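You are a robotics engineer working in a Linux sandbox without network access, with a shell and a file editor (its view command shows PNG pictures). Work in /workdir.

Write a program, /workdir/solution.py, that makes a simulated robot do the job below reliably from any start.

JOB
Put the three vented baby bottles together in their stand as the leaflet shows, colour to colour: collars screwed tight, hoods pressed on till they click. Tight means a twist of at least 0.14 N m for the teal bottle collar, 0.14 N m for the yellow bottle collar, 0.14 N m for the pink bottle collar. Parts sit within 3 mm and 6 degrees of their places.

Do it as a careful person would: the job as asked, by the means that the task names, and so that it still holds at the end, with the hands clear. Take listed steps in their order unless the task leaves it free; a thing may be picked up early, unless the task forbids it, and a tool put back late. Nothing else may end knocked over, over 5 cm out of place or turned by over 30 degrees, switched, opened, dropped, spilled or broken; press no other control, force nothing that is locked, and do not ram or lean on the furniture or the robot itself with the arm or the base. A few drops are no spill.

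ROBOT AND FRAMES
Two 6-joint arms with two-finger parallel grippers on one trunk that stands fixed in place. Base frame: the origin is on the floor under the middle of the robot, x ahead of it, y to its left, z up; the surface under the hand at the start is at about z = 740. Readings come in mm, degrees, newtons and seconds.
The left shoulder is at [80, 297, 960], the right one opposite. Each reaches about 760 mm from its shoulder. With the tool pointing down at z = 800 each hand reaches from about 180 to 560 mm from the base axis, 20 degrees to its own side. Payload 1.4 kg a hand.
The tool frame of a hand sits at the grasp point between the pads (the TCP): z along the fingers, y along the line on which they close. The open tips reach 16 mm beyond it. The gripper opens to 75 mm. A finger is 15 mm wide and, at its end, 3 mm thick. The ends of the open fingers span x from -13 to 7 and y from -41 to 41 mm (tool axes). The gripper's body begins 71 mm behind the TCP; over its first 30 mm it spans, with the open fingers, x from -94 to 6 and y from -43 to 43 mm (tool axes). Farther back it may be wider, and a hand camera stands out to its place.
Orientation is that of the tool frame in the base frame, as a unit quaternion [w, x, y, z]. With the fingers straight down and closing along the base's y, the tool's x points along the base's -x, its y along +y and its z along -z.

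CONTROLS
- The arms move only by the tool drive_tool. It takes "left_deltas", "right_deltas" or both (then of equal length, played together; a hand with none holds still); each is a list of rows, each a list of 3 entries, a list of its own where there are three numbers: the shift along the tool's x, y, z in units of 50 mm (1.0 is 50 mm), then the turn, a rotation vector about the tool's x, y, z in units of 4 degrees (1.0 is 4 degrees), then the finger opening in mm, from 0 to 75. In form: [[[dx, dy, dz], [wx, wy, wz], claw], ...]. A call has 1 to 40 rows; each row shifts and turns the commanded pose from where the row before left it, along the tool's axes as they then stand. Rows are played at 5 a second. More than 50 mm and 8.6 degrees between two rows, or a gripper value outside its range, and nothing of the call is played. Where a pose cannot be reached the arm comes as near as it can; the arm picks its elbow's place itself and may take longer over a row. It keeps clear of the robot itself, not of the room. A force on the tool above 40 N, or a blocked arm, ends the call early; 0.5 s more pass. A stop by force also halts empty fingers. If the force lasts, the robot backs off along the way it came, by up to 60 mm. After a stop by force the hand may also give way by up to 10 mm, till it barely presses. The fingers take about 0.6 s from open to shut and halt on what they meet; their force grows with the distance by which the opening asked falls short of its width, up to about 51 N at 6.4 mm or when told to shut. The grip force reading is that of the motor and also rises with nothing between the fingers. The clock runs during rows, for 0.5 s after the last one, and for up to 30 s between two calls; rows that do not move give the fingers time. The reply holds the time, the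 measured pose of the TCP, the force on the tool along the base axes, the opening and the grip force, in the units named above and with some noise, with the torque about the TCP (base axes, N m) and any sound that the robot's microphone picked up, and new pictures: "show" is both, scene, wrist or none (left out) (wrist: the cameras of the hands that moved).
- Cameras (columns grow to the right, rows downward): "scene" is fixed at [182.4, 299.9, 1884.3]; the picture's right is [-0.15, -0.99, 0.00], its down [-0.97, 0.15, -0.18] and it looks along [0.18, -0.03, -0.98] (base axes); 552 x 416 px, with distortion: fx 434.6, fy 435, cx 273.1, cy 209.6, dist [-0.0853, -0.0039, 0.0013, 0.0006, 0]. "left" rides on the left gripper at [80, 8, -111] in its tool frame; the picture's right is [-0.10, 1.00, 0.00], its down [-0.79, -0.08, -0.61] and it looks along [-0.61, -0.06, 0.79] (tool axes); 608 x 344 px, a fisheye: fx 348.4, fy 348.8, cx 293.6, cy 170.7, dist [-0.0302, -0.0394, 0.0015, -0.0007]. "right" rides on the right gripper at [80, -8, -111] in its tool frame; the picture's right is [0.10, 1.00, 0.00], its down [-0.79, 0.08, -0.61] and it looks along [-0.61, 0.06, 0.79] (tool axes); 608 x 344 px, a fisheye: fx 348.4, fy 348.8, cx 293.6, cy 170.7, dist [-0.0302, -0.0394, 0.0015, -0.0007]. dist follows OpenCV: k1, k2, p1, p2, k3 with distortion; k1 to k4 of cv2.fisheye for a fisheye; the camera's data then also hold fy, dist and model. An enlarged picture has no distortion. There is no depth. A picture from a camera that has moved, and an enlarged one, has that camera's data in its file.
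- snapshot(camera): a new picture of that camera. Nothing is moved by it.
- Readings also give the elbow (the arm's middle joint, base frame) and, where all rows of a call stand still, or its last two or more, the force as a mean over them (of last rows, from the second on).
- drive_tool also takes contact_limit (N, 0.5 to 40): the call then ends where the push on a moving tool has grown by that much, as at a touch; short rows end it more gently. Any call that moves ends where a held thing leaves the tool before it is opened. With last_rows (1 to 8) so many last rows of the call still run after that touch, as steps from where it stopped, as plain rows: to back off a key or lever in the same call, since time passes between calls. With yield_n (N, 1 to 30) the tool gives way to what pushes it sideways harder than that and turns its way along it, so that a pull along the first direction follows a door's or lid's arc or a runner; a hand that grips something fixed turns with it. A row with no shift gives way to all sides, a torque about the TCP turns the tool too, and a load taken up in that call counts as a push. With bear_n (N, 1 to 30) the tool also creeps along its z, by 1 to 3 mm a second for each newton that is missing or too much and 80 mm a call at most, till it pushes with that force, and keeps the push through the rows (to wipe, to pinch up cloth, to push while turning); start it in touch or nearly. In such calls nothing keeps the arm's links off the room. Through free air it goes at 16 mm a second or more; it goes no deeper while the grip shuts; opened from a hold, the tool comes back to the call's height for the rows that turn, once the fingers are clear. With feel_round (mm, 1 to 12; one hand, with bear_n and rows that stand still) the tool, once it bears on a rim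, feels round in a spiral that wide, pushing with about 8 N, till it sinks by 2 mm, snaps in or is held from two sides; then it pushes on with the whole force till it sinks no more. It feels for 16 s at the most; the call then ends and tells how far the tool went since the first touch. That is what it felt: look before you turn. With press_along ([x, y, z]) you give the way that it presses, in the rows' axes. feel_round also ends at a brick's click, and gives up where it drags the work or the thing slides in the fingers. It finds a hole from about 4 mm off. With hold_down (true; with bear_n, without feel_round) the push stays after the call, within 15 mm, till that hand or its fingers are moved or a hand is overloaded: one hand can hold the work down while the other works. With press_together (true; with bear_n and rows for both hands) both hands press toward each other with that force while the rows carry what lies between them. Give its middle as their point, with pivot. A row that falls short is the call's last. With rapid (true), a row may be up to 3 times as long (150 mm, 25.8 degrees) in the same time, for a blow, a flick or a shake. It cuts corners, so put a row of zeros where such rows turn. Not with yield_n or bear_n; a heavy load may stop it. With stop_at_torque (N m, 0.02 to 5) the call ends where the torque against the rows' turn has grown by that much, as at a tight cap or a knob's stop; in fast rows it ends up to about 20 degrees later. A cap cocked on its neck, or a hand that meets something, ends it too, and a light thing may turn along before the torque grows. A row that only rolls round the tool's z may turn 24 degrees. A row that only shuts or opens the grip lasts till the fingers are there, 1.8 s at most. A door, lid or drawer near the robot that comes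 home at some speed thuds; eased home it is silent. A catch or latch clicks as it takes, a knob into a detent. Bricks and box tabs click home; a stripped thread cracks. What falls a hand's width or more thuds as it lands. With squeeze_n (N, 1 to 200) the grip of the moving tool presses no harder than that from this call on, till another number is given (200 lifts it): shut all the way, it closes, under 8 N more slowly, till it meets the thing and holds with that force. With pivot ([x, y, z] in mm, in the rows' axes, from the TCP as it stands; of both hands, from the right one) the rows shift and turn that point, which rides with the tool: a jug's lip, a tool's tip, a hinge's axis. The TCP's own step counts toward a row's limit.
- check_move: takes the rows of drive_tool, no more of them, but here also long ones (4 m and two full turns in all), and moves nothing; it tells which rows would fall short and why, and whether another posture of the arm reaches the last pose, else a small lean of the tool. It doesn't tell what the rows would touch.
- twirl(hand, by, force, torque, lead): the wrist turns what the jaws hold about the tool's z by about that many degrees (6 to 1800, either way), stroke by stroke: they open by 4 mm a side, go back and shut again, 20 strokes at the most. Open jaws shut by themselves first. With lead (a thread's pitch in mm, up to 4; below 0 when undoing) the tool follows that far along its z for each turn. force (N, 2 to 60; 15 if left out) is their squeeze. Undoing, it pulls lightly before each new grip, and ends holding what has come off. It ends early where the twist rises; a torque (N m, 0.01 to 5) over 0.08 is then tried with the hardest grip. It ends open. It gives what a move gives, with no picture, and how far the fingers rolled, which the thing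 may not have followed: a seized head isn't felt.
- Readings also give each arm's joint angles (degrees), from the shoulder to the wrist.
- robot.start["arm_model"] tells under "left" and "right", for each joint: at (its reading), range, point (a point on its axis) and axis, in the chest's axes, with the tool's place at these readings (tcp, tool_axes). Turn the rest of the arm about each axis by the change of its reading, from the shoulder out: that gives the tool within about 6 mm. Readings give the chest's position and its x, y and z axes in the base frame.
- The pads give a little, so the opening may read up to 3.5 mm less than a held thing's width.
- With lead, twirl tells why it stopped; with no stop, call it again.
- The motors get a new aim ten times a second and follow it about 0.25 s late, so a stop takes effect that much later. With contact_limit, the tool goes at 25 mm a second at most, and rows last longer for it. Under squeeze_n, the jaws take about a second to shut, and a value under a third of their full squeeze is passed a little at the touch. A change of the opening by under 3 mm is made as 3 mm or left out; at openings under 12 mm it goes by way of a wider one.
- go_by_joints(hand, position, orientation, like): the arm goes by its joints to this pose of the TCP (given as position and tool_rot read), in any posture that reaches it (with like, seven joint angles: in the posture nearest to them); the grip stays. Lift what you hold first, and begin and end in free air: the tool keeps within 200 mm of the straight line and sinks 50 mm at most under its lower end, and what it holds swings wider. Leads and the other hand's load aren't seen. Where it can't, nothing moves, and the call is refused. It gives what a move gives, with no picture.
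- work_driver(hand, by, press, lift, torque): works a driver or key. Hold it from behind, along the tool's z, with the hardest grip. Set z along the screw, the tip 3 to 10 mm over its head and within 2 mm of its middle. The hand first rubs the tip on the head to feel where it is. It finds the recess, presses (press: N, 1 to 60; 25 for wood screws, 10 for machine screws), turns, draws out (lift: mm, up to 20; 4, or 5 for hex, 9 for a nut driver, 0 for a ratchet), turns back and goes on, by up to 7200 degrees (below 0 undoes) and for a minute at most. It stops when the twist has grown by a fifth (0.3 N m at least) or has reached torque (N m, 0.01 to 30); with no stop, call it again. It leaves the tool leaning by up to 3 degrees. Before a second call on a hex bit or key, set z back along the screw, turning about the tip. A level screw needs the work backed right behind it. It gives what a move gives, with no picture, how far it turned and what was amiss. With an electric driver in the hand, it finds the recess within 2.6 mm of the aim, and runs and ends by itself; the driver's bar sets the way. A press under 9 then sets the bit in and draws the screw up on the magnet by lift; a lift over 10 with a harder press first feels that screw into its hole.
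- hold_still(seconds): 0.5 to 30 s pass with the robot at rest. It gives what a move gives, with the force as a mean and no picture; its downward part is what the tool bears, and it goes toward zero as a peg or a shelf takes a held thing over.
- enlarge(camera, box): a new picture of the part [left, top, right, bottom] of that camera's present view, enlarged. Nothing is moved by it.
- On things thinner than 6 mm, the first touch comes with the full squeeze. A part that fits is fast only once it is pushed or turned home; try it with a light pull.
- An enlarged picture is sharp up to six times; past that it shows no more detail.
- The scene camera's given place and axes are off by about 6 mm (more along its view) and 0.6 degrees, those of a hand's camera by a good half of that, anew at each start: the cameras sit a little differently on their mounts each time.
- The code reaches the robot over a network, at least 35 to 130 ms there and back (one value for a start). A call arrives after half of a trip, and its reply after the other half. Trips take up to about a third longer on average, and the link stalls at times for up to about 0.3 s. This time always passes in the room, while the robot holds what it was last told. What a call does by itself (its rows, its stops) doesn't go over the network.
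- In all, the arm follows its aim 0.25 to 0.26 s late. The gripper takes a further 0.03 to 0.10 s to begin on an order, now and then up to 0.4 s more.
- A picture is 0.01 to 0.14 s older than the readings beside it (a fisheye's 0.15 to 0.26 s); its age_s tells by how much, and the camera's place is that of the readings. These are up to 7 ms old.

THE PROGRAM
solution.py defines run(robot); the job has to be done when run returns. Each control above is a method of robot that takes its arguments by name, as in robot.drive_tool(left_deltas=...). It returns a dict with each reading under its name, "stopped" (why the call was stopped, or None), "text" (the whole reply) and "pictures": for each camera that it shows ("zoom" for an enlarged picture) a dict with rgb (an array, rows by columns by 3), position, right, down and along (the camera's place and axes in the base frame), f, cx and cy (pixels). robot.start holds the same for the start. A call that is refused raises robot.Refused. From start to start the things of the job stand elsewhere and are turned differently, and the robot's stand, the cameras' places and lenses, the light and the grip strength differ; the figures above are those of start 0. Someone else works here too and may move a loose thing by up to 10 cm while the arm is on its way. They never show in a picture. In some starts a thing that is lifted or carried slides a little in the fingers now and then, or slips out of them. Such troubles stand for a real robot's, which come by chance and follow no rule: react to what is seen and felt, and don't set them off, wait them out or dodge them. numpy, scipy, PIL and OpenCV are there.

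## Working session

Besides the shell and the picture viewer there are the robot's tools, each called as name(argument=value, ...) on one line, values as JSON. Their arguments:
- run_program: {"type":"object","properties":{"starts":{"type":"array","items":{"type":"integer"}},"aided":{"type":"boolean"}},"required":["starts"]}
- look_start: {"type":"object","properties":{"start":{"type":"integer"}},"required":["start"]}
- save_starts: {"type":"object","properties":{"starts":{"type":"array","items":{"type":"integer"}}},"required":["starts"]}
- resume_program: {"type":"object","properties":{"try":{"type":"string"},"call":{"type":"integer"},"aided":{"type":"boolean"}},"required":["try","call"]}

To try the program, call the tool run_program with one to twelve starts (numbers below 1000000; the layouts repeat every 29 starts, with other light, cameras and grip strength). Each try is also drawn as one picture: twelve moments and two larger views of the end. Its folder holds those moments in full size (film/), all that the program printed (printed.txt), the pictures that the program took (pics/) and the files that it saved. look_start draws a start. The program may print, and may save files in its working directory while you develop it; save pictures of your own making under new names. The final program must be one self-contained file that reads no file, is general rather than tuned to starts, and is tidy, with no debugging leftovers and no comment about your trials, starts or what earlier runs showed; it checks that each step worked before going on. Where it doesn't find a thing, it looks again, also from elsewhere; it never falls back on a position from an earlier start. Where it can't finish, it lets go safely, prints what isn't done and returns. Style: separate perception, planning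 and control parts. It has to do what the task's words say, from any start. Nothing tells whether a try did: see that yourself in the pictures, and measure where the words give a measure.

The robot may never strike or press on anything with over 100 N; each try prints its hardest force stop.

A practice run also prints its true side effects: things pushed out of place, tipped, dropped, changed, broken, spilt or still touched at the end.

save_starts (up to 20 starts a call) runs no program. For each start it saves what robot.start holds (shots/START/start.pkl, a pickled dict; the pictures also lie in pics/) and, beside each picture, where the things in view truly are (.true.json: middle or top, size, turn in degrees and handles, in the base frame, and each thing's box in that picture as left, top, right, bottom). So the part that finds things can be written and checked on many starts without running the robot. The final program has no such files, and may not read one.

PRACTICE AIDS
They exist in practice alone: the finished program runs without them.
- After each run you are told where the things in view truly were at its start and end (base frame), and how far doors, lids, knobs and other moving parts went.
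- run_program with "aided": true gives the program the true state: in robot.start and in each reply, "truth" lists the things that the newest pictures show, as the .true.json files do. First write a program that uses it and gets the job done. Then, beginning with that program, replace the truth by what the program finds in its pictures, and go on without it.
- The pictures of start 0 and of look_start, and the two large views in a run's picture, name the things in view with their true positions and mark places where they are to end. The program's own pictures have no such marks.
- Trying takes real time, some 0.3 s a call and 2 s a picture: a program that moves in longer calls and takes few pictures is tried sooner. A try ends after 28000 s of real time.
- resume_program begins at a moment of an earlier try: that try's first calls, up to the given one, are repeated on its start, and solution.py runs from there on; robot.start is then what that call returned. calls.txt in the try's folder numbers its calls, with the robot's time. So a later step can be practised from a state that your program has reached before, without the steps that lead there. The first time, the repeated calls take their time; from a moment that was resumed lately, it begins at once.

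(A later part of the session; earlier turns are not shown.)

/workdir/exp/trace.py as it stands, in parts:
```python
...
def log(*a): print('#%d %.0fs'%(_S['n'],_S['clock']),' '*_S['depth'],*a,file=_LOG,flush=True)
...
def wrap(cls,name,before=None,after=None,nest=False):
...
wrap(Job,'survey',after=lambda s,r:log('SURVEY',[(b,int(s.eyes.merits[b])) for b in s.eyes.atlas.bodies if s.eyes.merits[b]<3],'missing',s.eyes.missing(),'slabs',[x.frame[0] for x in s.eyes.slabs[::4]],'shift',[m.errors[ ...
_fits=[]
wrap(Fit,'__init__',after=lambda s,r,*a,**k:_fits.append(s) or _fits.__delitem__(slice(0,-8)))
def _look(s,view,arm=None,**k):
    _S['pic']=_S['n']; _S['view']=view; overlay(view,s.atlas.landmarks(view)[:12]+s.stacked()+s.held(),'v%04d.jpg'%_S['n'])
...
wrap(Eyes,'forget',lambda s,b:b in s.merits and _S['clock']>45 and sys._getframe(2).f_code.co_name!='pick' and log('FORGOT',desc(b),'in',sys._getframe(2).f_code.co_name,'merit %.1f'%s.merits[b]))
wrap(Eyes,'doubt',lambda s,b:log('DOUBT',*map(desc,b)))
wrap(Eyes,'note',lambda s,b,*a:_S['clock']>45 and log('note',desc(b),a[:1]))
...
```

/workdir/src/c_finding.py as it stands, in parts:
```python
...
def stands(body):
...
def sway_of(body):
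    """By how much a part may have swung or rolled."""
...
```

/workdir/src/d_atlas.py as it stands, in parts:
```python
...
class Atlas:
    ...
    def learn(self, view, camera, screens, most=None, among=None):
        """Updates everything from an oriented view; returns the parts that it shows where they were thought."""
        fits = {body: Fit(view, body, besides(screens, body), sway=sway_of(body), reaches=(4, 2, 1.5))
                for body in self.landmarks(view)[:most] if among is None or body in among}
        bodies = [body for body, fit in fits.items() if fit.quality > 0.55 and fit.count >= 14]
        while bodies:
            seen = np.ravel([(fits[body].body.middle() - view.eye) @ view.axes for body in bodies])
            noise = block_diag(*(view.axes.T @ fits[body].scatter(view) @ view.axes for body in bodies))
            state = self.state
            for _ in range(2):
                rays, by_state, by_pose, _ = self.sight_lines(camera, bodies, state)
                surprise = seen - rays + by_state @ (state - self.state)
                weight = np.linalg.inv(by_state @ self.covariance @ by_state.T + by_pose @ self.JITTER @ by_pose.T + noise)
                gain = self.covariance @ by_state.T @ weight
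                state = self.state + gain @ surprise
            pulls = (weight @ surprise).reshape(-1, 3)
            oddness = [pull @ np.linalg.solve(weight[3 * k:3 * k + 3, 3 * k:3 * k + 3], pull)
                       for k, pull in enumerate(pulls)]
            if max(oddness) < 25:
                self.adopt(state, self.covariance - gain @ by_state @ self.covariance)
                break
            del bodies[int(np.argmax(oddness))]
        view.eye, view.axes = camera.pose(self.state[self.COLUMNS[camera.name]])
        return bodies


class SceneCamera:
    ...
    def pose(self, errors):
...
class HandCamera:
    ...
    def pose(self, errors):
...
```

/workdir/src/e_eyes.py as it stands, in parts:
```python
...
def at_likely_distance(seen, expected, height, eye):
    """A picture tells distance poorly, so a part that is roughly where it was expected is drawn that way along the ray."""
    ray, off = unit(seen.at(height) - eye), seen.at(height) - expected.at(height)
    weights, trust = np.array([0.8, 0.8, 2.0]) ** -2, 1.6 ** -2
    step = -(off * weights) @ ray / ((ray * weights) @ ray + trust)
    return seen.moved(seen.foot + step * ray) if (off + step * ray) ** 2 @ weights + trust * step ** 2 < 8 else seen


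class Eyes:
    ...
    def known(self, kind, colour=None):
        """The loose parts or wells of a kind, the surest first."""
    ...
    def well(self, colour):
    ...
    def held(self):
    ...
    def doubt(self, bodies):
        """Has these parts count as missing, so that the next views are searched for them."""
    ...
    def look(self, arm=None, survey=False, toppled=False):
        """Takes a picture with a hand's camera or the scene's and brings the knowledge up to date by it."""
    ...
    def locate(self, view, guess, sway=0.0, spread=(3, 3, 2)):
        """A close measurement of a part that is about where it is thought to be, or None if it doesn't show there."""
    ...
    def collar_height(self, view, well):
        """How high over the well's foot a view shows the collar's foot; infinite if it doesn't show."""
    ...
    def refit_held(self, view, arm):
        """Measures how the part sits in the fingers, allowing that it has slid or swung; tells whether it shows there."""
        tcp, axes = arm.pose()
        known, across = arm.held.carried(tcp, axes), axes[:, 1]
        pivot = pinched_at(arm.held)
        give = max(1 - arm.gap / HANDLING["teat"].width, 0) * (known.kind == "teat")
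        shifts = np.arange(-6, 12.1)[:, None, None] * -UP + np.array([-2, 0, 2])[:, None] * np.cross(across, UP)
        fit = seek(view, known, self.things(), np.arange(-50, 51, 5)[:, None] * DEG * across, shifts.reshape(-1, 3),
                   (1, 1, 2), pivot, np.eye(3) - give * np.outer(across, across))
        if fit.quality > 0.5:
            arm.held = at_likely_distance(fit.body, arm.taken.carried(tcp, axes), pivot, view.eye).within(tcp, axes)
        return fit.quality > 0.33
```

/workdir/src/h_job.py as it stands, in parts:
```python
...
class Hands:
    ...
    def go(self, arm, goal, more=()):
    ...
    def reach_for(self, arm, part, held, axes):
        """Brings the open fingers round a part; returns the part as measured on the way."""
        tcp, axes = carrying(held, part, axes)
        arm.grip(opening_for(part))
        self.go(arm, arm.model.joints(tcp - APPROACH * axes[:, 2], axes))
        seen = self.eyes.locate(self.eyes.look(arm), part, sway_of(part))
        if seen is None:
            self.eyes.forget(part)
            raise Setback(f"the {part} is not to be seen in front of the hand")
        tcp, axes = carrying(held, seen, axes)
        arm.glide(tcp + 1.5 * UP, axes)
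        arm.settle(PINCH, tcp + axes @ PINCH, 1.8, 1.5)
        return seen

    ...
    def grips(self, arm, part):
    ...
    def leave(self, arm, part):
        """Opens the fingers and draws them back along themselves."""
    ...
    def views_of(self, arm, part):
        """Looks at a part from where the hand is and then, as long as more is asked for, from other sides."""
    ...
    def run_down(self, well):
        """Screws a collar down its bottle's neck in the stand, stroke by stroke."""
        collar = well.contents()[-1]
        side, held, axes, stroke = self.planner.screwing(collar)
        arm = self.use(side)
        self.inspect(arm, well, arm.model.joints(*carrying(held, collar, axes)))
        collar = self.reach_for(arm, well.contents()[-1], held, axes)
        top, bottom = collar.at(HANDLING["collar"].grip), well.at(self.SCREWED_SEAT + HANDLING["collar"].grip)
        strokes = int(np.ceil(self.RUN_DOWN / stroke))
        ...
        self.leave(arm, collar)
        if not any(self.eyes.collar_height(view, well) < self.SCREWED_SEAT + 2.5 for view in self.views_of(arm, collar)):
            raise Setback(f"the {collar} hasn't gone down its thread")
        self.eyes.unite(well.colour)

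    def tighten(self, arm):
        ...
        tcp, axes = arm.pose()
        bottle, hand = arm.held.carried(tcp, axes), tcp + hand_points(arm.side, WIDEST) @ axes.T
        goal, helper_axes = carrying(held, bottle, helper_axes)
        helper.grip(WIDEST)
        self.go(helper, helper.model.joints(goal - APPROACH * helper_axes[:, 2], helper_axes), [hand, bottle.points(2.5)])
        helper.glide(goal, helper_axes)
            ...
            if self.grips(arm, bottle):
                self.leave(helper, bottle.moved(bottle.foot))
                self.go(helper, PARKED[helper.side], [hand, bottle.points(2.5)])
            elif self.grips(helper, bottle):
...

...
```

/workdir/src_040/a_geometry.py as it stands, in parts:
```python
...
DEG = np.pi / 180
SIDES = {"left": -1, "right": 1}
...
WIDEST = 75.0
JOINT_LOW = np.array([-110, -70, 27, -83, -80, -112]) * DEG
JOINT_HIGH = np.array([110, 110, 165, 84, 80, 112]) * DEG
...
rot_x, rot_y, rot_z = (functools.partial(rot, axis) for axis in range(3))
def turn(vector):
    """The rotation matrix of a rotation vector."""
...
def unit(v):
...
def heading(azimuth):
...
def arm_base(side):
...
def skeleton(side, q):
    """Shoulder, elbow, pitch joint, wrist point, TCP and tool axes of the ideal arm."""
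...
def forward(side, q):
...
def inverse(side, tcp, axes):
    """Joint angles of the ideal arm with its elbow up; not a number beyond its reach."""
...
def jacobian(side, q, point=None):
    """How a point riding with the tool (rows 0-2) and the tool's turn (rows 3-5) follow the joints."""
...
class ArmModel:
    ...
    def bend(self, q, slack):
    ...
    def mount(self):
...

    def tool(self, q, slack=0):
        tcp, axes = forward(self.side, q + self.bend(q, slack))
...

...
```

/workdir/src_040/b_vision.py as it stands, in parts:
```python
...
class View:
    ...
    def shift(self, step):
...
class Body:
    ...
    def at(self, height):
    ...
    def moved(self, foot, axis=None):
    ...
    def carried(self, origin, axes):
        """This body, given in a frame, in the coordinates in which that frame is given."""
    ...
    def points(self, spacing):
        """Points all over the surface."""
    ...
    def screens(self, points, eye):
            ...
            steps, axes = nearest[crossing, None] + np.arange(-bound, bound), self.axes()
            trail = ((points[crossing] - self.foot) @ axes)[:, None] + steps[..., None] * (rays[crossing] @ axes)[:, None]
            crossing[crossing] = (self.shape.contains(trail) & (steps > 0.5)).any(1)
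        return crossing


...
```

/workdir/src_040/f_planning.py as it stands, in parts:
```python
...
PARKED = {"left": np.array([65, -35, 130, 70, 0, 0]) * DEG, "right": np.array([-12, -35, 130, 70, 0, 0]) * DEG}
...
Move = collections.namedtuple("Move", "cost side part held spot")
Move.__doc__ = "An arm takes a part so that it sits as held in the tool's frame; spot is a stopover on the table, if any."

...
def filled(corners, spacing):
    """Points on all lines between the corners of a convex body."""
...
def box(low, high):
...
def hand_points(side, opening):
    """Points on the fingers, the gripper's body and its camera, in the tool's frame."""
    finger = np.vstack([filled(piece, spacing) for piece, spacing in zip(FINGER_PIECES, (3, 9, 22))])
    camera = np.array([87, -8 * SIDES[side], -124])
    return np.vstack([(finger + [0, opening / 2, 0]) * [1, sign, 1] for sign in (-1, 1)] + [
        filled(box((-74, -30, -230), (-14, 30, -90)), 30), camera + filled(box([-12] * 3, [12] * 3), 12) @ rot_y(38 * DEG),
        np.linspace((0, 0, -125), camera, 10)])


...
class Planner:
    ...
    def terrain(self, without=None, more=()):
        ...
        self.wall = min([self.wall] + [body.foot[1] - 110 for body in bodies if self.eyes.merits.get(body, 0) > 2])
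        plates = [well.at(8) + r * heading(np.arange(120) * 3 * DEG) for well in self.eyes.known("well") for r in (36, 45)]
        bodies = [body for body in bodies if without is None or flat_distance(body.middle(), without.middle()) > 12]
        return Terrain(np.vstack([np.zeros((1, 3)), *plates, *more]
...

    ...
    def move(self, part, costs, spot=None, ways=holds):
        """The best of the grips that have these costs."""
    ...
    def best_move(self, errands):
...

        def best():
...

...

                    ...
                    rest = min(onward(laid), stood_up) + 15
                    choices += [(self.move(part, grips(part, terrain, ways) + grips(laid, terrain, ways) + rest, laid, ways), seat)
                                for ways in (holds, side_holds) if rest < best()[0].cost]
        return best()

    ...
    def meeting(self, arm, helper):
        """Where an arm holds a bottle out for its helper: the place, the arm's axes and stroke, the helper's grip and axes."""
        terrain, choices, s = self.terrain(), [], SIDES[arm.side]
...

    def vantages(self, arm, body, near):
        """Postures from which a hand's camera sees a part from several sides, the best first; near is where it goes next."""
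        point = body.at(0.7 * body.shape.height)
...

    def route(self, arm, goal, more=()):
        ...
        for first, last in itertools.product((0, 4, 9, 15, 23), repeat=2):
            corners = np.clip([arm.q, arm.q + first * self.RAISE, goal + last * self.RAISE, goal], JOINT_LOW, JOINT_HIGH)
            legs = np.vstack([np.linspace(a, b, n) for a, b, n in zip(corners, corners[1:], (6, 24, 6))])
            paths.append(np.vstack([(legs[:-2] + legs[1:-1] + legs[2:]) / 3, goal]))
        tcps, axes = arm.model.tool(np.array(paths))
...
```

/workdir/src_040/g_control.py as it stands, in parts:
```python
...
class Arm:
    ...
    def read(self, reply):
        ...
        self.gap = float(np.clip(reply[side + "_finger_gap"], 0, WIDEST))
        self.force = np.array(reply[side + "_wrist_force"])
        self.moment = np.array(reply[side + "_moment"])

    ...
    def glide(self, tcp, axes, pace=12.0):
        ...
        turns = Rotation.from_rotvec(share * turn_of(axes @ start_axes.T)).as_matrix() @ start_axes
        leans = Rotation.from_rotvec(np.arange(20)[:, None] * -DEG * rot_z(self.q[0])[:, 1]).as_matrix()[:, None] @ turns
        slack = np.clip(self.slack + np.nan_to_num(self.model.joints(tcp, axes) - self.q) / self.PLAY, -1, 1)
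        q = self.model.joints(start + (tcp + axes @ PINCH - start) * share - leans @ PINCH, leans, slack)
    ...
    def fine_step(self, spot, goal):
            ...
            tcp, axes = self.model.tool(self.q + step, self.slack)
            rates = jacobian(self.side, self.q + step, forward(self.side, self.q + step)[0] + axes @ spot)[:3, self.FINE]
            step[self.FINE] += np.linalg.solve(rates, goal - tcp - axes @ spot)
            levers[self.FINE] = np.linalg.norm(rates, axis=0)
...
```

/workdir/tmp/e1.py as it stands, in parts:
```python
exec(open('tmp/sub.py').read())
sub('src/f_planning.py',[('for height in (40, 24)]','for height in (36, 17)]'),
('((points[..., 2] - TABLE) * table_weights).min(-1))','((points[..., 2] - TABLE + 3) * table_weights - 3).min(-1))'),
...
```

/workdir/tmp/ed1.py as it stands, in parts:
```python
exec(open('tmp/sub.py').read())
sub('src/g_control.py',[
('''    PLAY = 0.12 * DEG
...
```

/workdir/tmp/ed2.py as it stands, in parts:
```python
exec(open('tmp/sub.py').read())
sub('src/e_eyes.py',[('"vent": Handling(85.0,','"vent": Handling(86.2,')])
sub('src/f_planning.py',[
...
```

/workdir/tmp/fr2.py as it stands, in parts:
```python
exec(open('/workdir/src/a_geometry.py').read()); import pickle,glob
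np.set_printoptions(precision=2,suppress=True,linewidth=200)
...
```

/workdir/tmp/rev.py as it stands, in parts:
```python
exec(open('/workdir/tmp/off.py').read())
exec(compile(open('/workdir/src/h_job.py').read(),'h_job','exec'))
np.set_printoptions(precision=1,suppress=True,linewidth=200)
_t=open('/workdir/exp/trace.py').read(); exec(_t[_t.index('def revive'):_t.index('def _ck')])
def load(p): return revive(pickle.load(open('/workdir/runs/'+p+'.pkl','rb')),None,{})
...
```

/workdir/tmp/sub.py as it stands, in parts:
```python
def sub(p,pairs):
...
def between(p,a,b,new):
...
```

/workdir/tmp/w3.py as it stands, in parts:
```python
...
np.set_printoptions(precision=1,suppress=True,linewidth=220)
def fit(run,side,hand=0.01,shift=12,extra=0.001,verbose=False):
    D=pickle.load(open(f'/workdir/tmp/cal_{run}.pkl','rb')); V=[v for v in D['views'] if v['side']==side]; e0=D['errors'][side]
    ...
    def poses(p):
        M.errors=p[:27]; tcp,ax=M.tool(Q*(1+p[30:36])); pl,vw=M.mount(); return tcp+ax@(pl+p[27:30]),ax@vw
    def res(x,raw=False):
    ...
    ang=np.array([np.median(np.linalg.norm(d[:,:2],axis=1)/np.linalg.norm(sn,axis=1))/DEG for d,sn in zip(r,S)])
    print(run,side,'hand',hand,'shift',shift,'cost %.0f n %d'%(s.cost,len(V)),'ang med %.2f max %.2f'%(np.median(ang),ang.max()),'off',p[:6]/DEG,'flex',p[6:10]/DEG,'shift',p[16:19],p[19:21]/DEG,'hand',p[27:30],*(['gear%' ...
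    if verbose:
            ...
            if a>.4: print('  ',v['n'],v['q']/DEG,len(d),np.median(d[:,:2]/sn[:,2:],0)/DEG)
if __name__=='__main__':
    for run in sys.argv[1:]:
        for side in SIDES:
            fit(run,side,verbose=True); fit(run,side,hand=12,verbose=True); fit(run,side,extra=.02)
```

```bash
cd /workdir && python3 - <<'E'
s=open('tmp/w3.py').read()
s=s.replace("def fit(run,side,hand=0.01,shift=12,extra=0.001,verbose=False):","def fit(run,side,mode,hand=0.01,shift=12,extra=0.001,verbose=False):")
s=s.replace("tcp,ax=M.tool(Q*(1+p[30:36])); pl,vw=M.mount(); return","""tcp,ax=M.tool(Q); pl,vw=M.mount(); sk=skeleton(side,Q); u=unit(sk[2]-sk[0]); sr=u@p[16:19]; e=Q[:,2]
        if mode=='clip': lim=36*(1+p[30]*200)*np.sin((e-18*DEG)/2); tcp=tcp+u*(np.clip(sr,-lim,lim)-sr)[:,None]
        if mode=='free': tcp=tcp+u*(5000*p[30]*np.clip((81*DEG-e)/(26*DEG),0,9))[:,None]
        if mode=='free2': tcp=tcp+u*(5000*p[30]*np.clip((90*DEG-e)/(35*DEG),0,9)**2)[:,None]
        if mode=='dls': sg=np.sin((e-14*DEG)/2)**2; lam=.05*(1+p[30]*500); tcp=tcp-u*(sr*lam/(sg+lam))[:,None]
        return""")
s=s.replace("'hand',hand,'shift',shift,","mode,'k %.2f'%(p[30]*1000),")
s=s[:s.index("if __name__")]+"""
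for run in sys.argv[1:]:
    for side in SIDES if run[-1]!='6' else ['left']:
        for mode in ('none','clip','free','free2','dls'): fit(run,side,mode)
"""
open('tmp/w6.py','w').write(s)
E
(timeout 550 python3 tmp/w6.py 042_start6 040_start9 > tmp/o1.txt 2>&1) & (timeout 550 python3 tmp/w6.py 040_start12 040_start8 > tmp/o2.txt 2>&1); wait; cat tmp/o1.txt tmp/o2.txt | sed 's/  */ /g; s/\[ /[/g; s/hand.*//'
```

```text
042_start6 left none k -0.00 cost 354 n 71 ang med 0.30 max 1.26 off [0.4 0.2 -0.5 6.4 -0. -0.5] flex [0.1 0.1 0.5 0.5] shift [24.2 -0.7 -5.4] [0. -1.2] 
042_start6 left clip k 0.44 cost 217 n 71 ang med 0.25 max 1.21 off [0.2 0.7 -0.1 6.1 0.2 -0.6] flex [0.1 0. 0.5 0.6] shift [25.3 0.8 -3.8] [0.1 -1.3] 
042_start6 left free k -1.41 cost 274 n 71 ang med 0.27 max 1.17 off [0.3 0.8 -0.1 5.9 0.2 -0.5] flex [0.1 0.1 0.7 0.7] shift [25. 0.2 -3.2] [0.1 -1.3] 
042_start6 left free2 k -1.52 cost 261 n 71 ang med 0.28 max 1.15 off [0.3 0.9 -0.1 5.8 0.2 -0.5] flex [0.1 0.1 0.7 0.6] shift [25. 0.3 -3. ] [0.1 -1.3] 
042_start6 left dls k 0.59 cost 289 n 71 ang med 0.31 max 1.25 off [0.2 1.1 -0.6 6.2 0.2 -0.6] flex [0.1 0. 0.6 0.7] shift [25.1 0.6 -3.7] [0. -1.3] 
040_start9 left none k 0.00 cost 173 n 90 ang med 0.19 max 0.50 off [-0. -0.5 0.4 2.9 1.6 -3. ] flex [0.1 0.1 0.3 0.9] shift [13.8 6.6 -3.2] [-0. -0.8] 
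040_start9 left clip k -0.53 cost 169 n 90 ang med 0.18 max 0.51 off [-0. -0.6 0.4 2.9 1.6 -3. ] flex [0.1 0.1 0.3 0.9] shift [13.9 6.5 -2.9] [-0. -0.8] 
040_start9 left free k -0.13 cost 171 n 90 ang med 0.18 max 0.49 off [-0. -0.5 0.4 2.8 1.6 -3. ] flex [0. 0.1 0.3 0.9] shift [13.9 6.5 -2.7] [-0. -0.8] 
040_start9 left free2 k -0.15 cost 171 n 90 ang med 0.18 max 0.49 off [-0. -0.5 0.4 2.8 1.6 -3. ] flex [0. 0.1 0.3 0.9] shift [13.9 6.5 -2.6] [-0. -0.8] 
040_start9 left dls k -1.29 cost 170 n 90 ang med 0.19 max 0.49 off [-0.1 -0.5 0.4 2.8 1.6 -3. ] flex [0. 0.1 0.3 0.9] shift [14. 6.6 -2.5] [0. -0.8] 
040_start9 right none k 0.00 cost 45 n 25 ang med 0.23 max 0.47 off [0.6 -0.3 0.7 -0.2 2.2 -1.7] flex [0.1 0. 0.2 0.7] shift [1.8 4.2 0.5] [0.3 -0.9] 
040_start9 right clip k 0.00 cost 45 n 25 ang med 0.23 max 0.47 off [0.6 -0.3 0.7 -0.2 2.2 -1.7] flex [0.1 0. 0.2 0.7] shift [1.8 4.2 0.5] [0.3 -0.9] 
040_start9 right free k 0.10 cost 44 n 25 ang med 0.22 max 0.48 off [0.6 -0.3 0.7 -0.2 2.1 -1.7] flex [0.1 0. 0.2 0.7] shift [1.7 4.2 0.4] [0.3 -0.9] 
040_start9 right free2 k 0.09 cost 44 n 25 ang med 0.23 max 0.48 off [0.6 -0.3 0.7 -0.2 2.1 -1.7] flex [0.1 0. 0.2 0.7] shift [1.7 4.2 0.4] [0.3 -0.9] 
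040_start9 right dls k -0.32 cost 45 n 25 ang med 0.23 max 0.45 off [0.6 -0.2 0.7 -0.2 2.2 -1.7] flex [0.1 0. 0.2 0.7] shift [1.8 4.2 0.5] [0.3 -0.8] 
040_start12 left none k -0.00 cost 147 n 73 ang med 0.16 max 0.48 off [0.8 -0.2 0.5 3.4 2.2 1.7] flex [0.1 0.1 0.3 0.5] shift [18.2 -1.5 -2.3] [0.2 -1.1] 
040_start12 left clip k 0.86 cost 148 n 73 ang med 0.16 max 0.48 off [0.8 -0.2 0.5 3.4 2.2 1.7] flex [0.1 0.1 0.3 0.5] shift [18.2 -1.4 -2.4] [0.2 -1.1] 
040_start12 left free k -0.03 cost 147 n 73 ang med 0.16 max 0.48 off [0.8 -0.2 0.6 3.4 2.2 1.7] flex [0.1 0.1 0.3 0.5] shift [18.2 -1.5 -2.2] [0.2 -1.1] 
040_start12 left free2 k -0.04 cost 147 n 73 ang med 0.16 max 0.48 off [0.8 -0.2 0.6 3.4 2.2 1.7] flex [0.1 0.1 0.3 0.5] shift [18.2 -1.5 -2.2] [0.2 -1.1] 
040_start12 left dls k -1.53 cost 148 n 73 ang med 0.16 max 0.48 off [0.8 -0.1 0.5 3.4 2.2 1.7] flex [0.1 0.1 0.3 0.4] shift [18.3 -1.5 -2. ] [0.2 -1.1] 
040_start12 right none k 0.00 cost 95 n 48 ang med 0.20 max 0.72 off [0.1 -1.8 1.4 0.3 0.2 3.1] flex [0.1 0.1 0.5 1.5] shift [8.7 -0.1 -0.8] [0.1 -0.1] 
040_start12 right clip k 0.00 cost 95 n 48 ang med 0.20 max 0.72 off [0.1 -1.8 1.4 0.3 0.2 3.1] flex [0.1 0.1 0.5 1.5] shift [8.7 -0.1 -0.8] [0.1 -0.1] 
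040_start12 right free k -0.19 cost 94 n 48 ang med 0.21 max 0.71 off [0.1 -1.8 1.4 0.3 0.2 3.1] flex [0.1 0.1 0.5 1.5] shift [8.9 -0.1 -0.5] [0. -0.1] 
040_start12 right free2 k -0.21 cost 94 n 48 ang med 0.21 max 0.70 off [0.1 -1.8 1.4 0.3 0.2 3.1] flex [0.1 0.1 0.5 1.5] shift [8.9 -0.1 -0.5] [0. -0.1] 
040_start12 right dls k -0.14 cost 93 n 48 ang med 0.21 max 0.71 off [0.1 -1.6 1.4 0.3 0.2 3.1] flex [0.1 0.1 0.5 1.5] shift [9.1 -0.3 -0.5] [0. -0.2] 
040_start8 left none k -0.00 cost 151 n 80 ang med 0.16 max 0.53 off [-0.7 -0.2 0.3 -2.9 -1.4 2.7] flex [0.1 0. 0.3 0.9] shift [-10. -2.5 2.5] [0. -0.7] 
040_start8 left clip k -0.00 cost 151 n 80 ang med 0.16 max 0.53 off [-0.7 -0.2 0.3 -2.9 -1.4 2.7] flex [0.1 0. 0.3 0.9] shift [-10. -2.5 2.5] [0. -0.7] 
040_start8 left free k -0.15 cost 151 n 80 ang med 0.16 max 0.53 off [-0.7 -0.2 0.4 -2.9 -1.4 2.7] flex [0.1 0. 0.3 0.9] shift [-10. -2.5 2.6] [0. -0.7] 
040_start8 left free2 k -0.19 cost 151 n 80 ang med 0.16 max 0.53 off [-0.7 -0.2 0.4 -2.9 -1.4 2.7] flex [0.1 0. 0.3 0.9] shift [-10. -2.5 2.6] [0. -0.7] 
040_start8 left dls k -2.43 cost 153 n 80 ang med 0.16 max 0.53 off [-0.7 -0.2 0.3 -2.9 -1.4 2.7] flex [0.1 0. 0.3 0.9] shift [-9.9 -2.4 2.5] [0.1 -0.7] 
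040_start8 right none k -0.00 cost 89 n 46 ang med 0.25 max 0.58 off [0.2 -1.3 0.7 -1.5 0.1 -4. ] flex [0.1 0. 0.2 1.3] shift [-2.8 3. 0.3] [-0. -0.2] 
040_start8 right clip k -0.00 cost 89 n 46 ang med 0.25 max 0.58 off [0.2 -1.3 0.7 -1.5 0.1 -4. ] flex [0.1 0. 0.2 1.3] shift [-2.8 3. 0.3] [-0. -0.2] 
040_start8 right free k 0.09 cost 89 n 46 ang med 0.24 max 0.58 off [0.2 -1.3 0.6 -1.5 0.1 -4. ] flex [0.1 0. 0.2 1.3] shift [-2.9 2.9 0.1] [-0. -0.2] 
040_start8 right free2 k 0.08 cost 89 n 46 ang med 0.24 max 0.58 off [0.2 -1.3 0.6 -1.5 0.1 -4. ] flex [0.1 0. 0.2 1.3] shift [-2.9 2.9 0.1] [-0. -0.2] 
040_start8 right dls k -0.44 cost 90 n 46 ang med 0.25 max 0.58 off [0.2 -1.3 0.7 -1.5 0.2 -4. ] flex [0.1 0. 0.2 1.3] shift [-2.9 3. 0.3] [-0. -0.2] 
```

```bash
cd /workdir && python3 - <<'E'
exec(open('tmp/sub.py').read())
between('src/a_geometry.py','    def tool(self, q, slack=0):',None,'''    def shift(self, q):
        """The base's shift as it shows at the hand: along a stretched arm only so much of it does."""
        along = (rot_z(q[..., 0]) @ rot_y(q[..., 1] + q[..., 2] / 2 - 7 * DEG))[..., 2]
        outward, most = along @ self.errors[self.SHIFT], 39 * np.sin(q[..., 2] / 2 - 9 * DEG)
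        return self.errors[self.SHIFT] + along * (np.clip(outward, -most, most) - outward)[..., None]

    def tool(self, q, slack=0):
        tcp, axes = forward(self.side, q + self.bend(q, slack))
        base, tilt = arm_base(self.side), turn(np.r_[self.errors[self.TILT], 0])
        return base + self.shift(q) + (tcp - base) @ tilt.T, tilt @ axes

    def camera(self, q, slack=0):
        (tcp, axes), (place, view) = self.tool(q, slack), self.mount()
        return tcp + axes @ place, axes @ view

    def joints(self, tcp, axes, slack=0):
        """The readings at which the tool truly has this pose."""
        base, tilt, q = arm_base(self.side), turn(np.r_[self.errors[self.TILT], 0]), JOINT_HIGH
        for _ in range(3):
            q = inverse(self.side, base + (tcp - base - self.shift(q)) @ tilt, tilt.T @ axes)
        return q - self.bend(q - self.errors[self.OFFSET], slack)
''')
sub('src/h_job.py',[('''        seen = self.eyes.locate(self.eyes.look(arm), part, sway_of(part))
''','''        self.eyes.doubt([part])
        seen = self.eyes.locate(self.eyes.look(arm, toppled=not stands(part)), part, sway_of(part))
''')])
sub('exp/trace.py',[("wrap(Eyes,'doubt',lambda s,b:log('DOUBT',*map(desc,b)))","wrap(Eyes,'doubt',lambda s,b:sys._getframe(2).f_code.co_name=='inspect' and log('DOUBT',*map(desc,b)))")])
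E
cat tmp/off.py | head -20; cat > tmp/w7.py <<'E'
exec(open('/workdir/tmp/rev.py').read())
import time
J=load('040_start6/ck0171'); m=J.rig.arms['left'].model
for e in (40,50,55,65,80,100):
    q=np.array([10,40,e,50,5,10])*DEG; t,a=m.tool(q); q2=m.joints(t,a); print(e,m.shift(q),(q2-q)/DEG,m.tool(q2)[0]-t)
t0=time.process_time(); v=J.eyes.known('vent')[0]; J.planner.grips(v); print(time.process_time()-t0)
E
python3 tmp/w7.py
```

```text
import sys,glob,pickle,time; sys.path.insert(0,'/workdir')
from mont import montage
for f in sorted(glob.glob('/workdir/src/[a-g]_*.py')):
    if 'd_control' not in f: exec(compile(open(f).read(),f,'exec'))
exec(open('/workdir/exp/dev.py').read())
SURV={int(f.split('start')[1].split('/')[0]):f for f in sorted(glob.glob('/workdir/runs/02[34]_start*/survey.pkl'))}
def survey(i): return pickle.load(open(SURV[i],'rb'))
def draw(view,bodies,scale=1.0):
    overlay(view,bodies,'/workdir/tmp/_o.png',scale); return cv2.imread('/workdir/tmp/_o.png')
def tbodies(D):
    T=list(D['truth'].values()); B=truth_bodies([t for t in T if t['tilt']<3]); return B
40 [15.3  5.  -8.7] [ 0.  -0.1  0.2 -0.1  0.   0. ] [-0.1  0.  -0.3]
50 [16.4  5.2 -7.1] [ 0.   0.1 -0.1  0.1  0.   0. ] [ 0.1  0.1 -0.1]
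55 [17.1  5.3 -6.3] [ 0.   0.1 -0.1  0.1  0.   0. ] [ 0.1  0.1 -0.1]
65 [18.7  5.6 -5. ] [ 0.   0.1 -0.1  0.1  0.   0. ] [ 0.2  0.1 -0. ]
80 [21.4  6.1 -3.7] [ 0.   0.1 -0.1  0.1 -0.   0. ] [0.2 0.  0.1]
100 [22.1  6.2 -3.5] [-0. -0.  0.  0. -0. -0.] [-0. -0.  0.]
0.18347341100000003
```

```bash
cd /workdir && python3 - <<'E'
exec(open('tmp/sub.py').read())
sub('src/b_vision.py',[('''            trail = ((points[crossing] - self.foot) @ axes)[:, None] + steps[..., None] * (rays[crossing] @ axes)[:, None]
''','''            trail = ((points[crossing] - self.foot)[:, None] + steps[..., None] * rays[crossing, None]) @ axes
''')])
sub('src/d_atlas.py',[('''                weight = np.linalg.inv(by_state @ self.covariance @ by_state.T + by_pose @ self.JITTER @ by_pose.T + noise)
''','''                weight = np.linalg.inv(by_state @ self.covariance @ by_state.T
                                       + by_pose @ self.JITTER @ by_pose.T + noise)
''')])
sub('src/e_eyes.py',[('"""A picture tells distance poorly, so a part that is roughly where it was expected is drawn that way along the ray."""',
'"""A picture tells distance poorly: a part seen near its expected place is drawn toward it along the ray."""'),
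('"""Measures how the part sits in the fingers, allowing that it has slid or swung; tells whether it shows there."""',
'"""Measures how a part sits in the fingers, where it may have slid or swung; tells whether it shows there."""')])
sub('src/f_planning.py',[('''Move.__doc__ = "An arm takes a part so that it sits as held in the tool's frame; spot is a stopover on the table, if any."''',
'''Move.__doc__ = "An arm takes a part so that it sits as held in the tool's frame; spot is a stopover, if any."'''),
('''    camera = np.array([87, -8 * SIDES[side], -124])
    return np.vstack([(finger + [0, opening / 2, 0]) * [1, sign, 1] for sign in (-1, 1)] + [
        filled(box((-74, -30, -230), (-14, 30, -90)), 30), camera + filled(box([-12] * 3, [12] * 3), 12) @ rot_y(38 * DEG),
        np.linspace((0, 0, -125), camera, 10)])
''','''    fingers = [(finger + [0, opening / 2, 0]) * [1, sign, 1] for sign in (-1, 1)]
    body = filled(box((-74, -30, -230), (-14, 30, -90)), 30)
    bracket = np.linspace((0, 0, -125), (87, -8 * SIDES[side], -124), 10)
    camera = bracket[-1] + filled(box([-12] * 3, [12] * 3), 12) @ rot_y(38 * DEG)
    return np.vstack([*fingers, body, camera, bracket])
'''),
('''        plates = [well.at(8) + r * heading(np.arange(120) * 3 * DEG) for well in self.eyes.known("well") for r in (36, 45)]
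''','''        ring = heading(np.arange(0, 360, 3) * DEG)
        plates = [well.at(8) + radius * ring for well in self.eyes.known("well") for radius in (36, 45)]
'''),
('''                    choices += [(self.move(part, grips(part, terrain, ways) + grips(laid, terrain, ways) + rest, laid, ways), seat)
                                for ways in (holds, side_holds) if rest < best()[0].cost]
''','''                    for ways in (holds, side_holds) if rest < best()[0].cost else ():
                        costs = grips(part, terrain, ways) + grips(laid, terrain, ways) + rest
                        choices.append((self.move(part, costs, laid, ways), seat))
'''),
('''"""Where an arm holds a bottle out for its helper: the place, the arm's axes and stroke, the helper's grip and axes."""''',
'''"""Where an arm holds a bottle out: the place, the arm's axes and stroke, and its helper's grip and axes."""'''),
('''"""Postures from which a hand's camera sees a part from several sides, the best first; near is where it goes next."""''',
'''"""Postures near a given one from which a hand's camera sees a part from several sides, the best first."""'''),
('''            corners = np.clip([arm.q, arm.q + first * self.RAISE, goal + last * self.RAISE, goal], JOINT_LOW, JOINT_HIGH)
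''','''            corners = np.clip([arm.q, arm.q + first * self.RAISE, goal + last * self.RAISE, goal],
                              JOINT_LOW, JOINT_HIGH)
''')])
sub('src/g_control.py',[('''        leans = Rotation.from_rotvec(np.arange(20)[:, None] * -DEG * rot_z(self.q[0])[:, 1]).as_matrix()[:, None] @ turns
''','''        leans = (rot_z(self.q[0]) @ rot_y(np.arange(20) * -DEG) @ rot_z(-self.q[0]))[:, None] @ turns
'''),
('''            rates = jacobian(self.side, self.q + step, forward(self.side, self.q + step)[0] + axes @ spot)[:3, self.FINE]
''','''            point = forward(self.side, self.q + step)[0] + axes @ spot
            rates = jacobian(self.side, self.q + step, point)[:3, self.FINE]
'''),
('''        self.force = np.array(reply[side + "_wrist_force"])
''','')])
sub('src/h_job.py',[('''        if not any(self.eyes.collar_height(view, well) < self.SCREWED_SEAT + 2.5 for view in self.views_of(arm, collar)):
''','''        heights = (self.eyes.collar_height(view, well) for view in self.views_of(arm, collar))
        if not any(height < self.SCREWED_SEAT + 2.5 for height in heights):
'''),
('''        bottle, hand = arm.held.carried(tcp, axes), tcp + hand_points(arm.side, WIDEST) @ axes.T
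''','''        bottle = arm.held.carried(tcp, axes)
        in_the_way = [tcp + hand_points(arm.side, WIDEST) @ axes.T, bottle.points(2.5)]
'''),
('helper_axes), [hand, bottle.points(2.5)])','helper_axes), in_the_way)'),
('self.go(helper, PARKED[helper.side], [hand, bottle.points(2.5)])','self.go(helper, PARKED[helper.side], in_the_way)'),
('self.leave(helper, bottle.moved(bottle.foot))','self.leave(helper, bottle)')])
sub('exp/trace.py',[("_fits=[]\n","_fits=[]\nwrap(Arm,'read',after=lambda s,r,reply:setattr(s,'force',np.array(reply[s.side+'_wrist_force'])))\n")])
E
python3 - <<'E'
import numpy as np
exec(open('/workdir/src/a_geometry.py').read())
q0=.4; a=Rotation.from_rotvec(np.arange(20)[:, None] * -DEG * rot_z(q0)[:, 1]).as_matrix(); b=rot_z(q0) @ rot_y(np.arange(20) * -DEG) @ rot_z(-q0); print(np.abs(a-b).max())
E
awk 'length>120{print FILENAME":"FNR": "length": "$0}' src/*.py; ./dev.sh; rm -rf runs/0[0-1]*/pics runs/02[5-9]*/pics runs/03[0-7]*/pics; df -h /workdir | tail -1
```

```text
2.220446049250313e-16
built 2356
/dev/vda        252G  5.1G   77G   7% /
```

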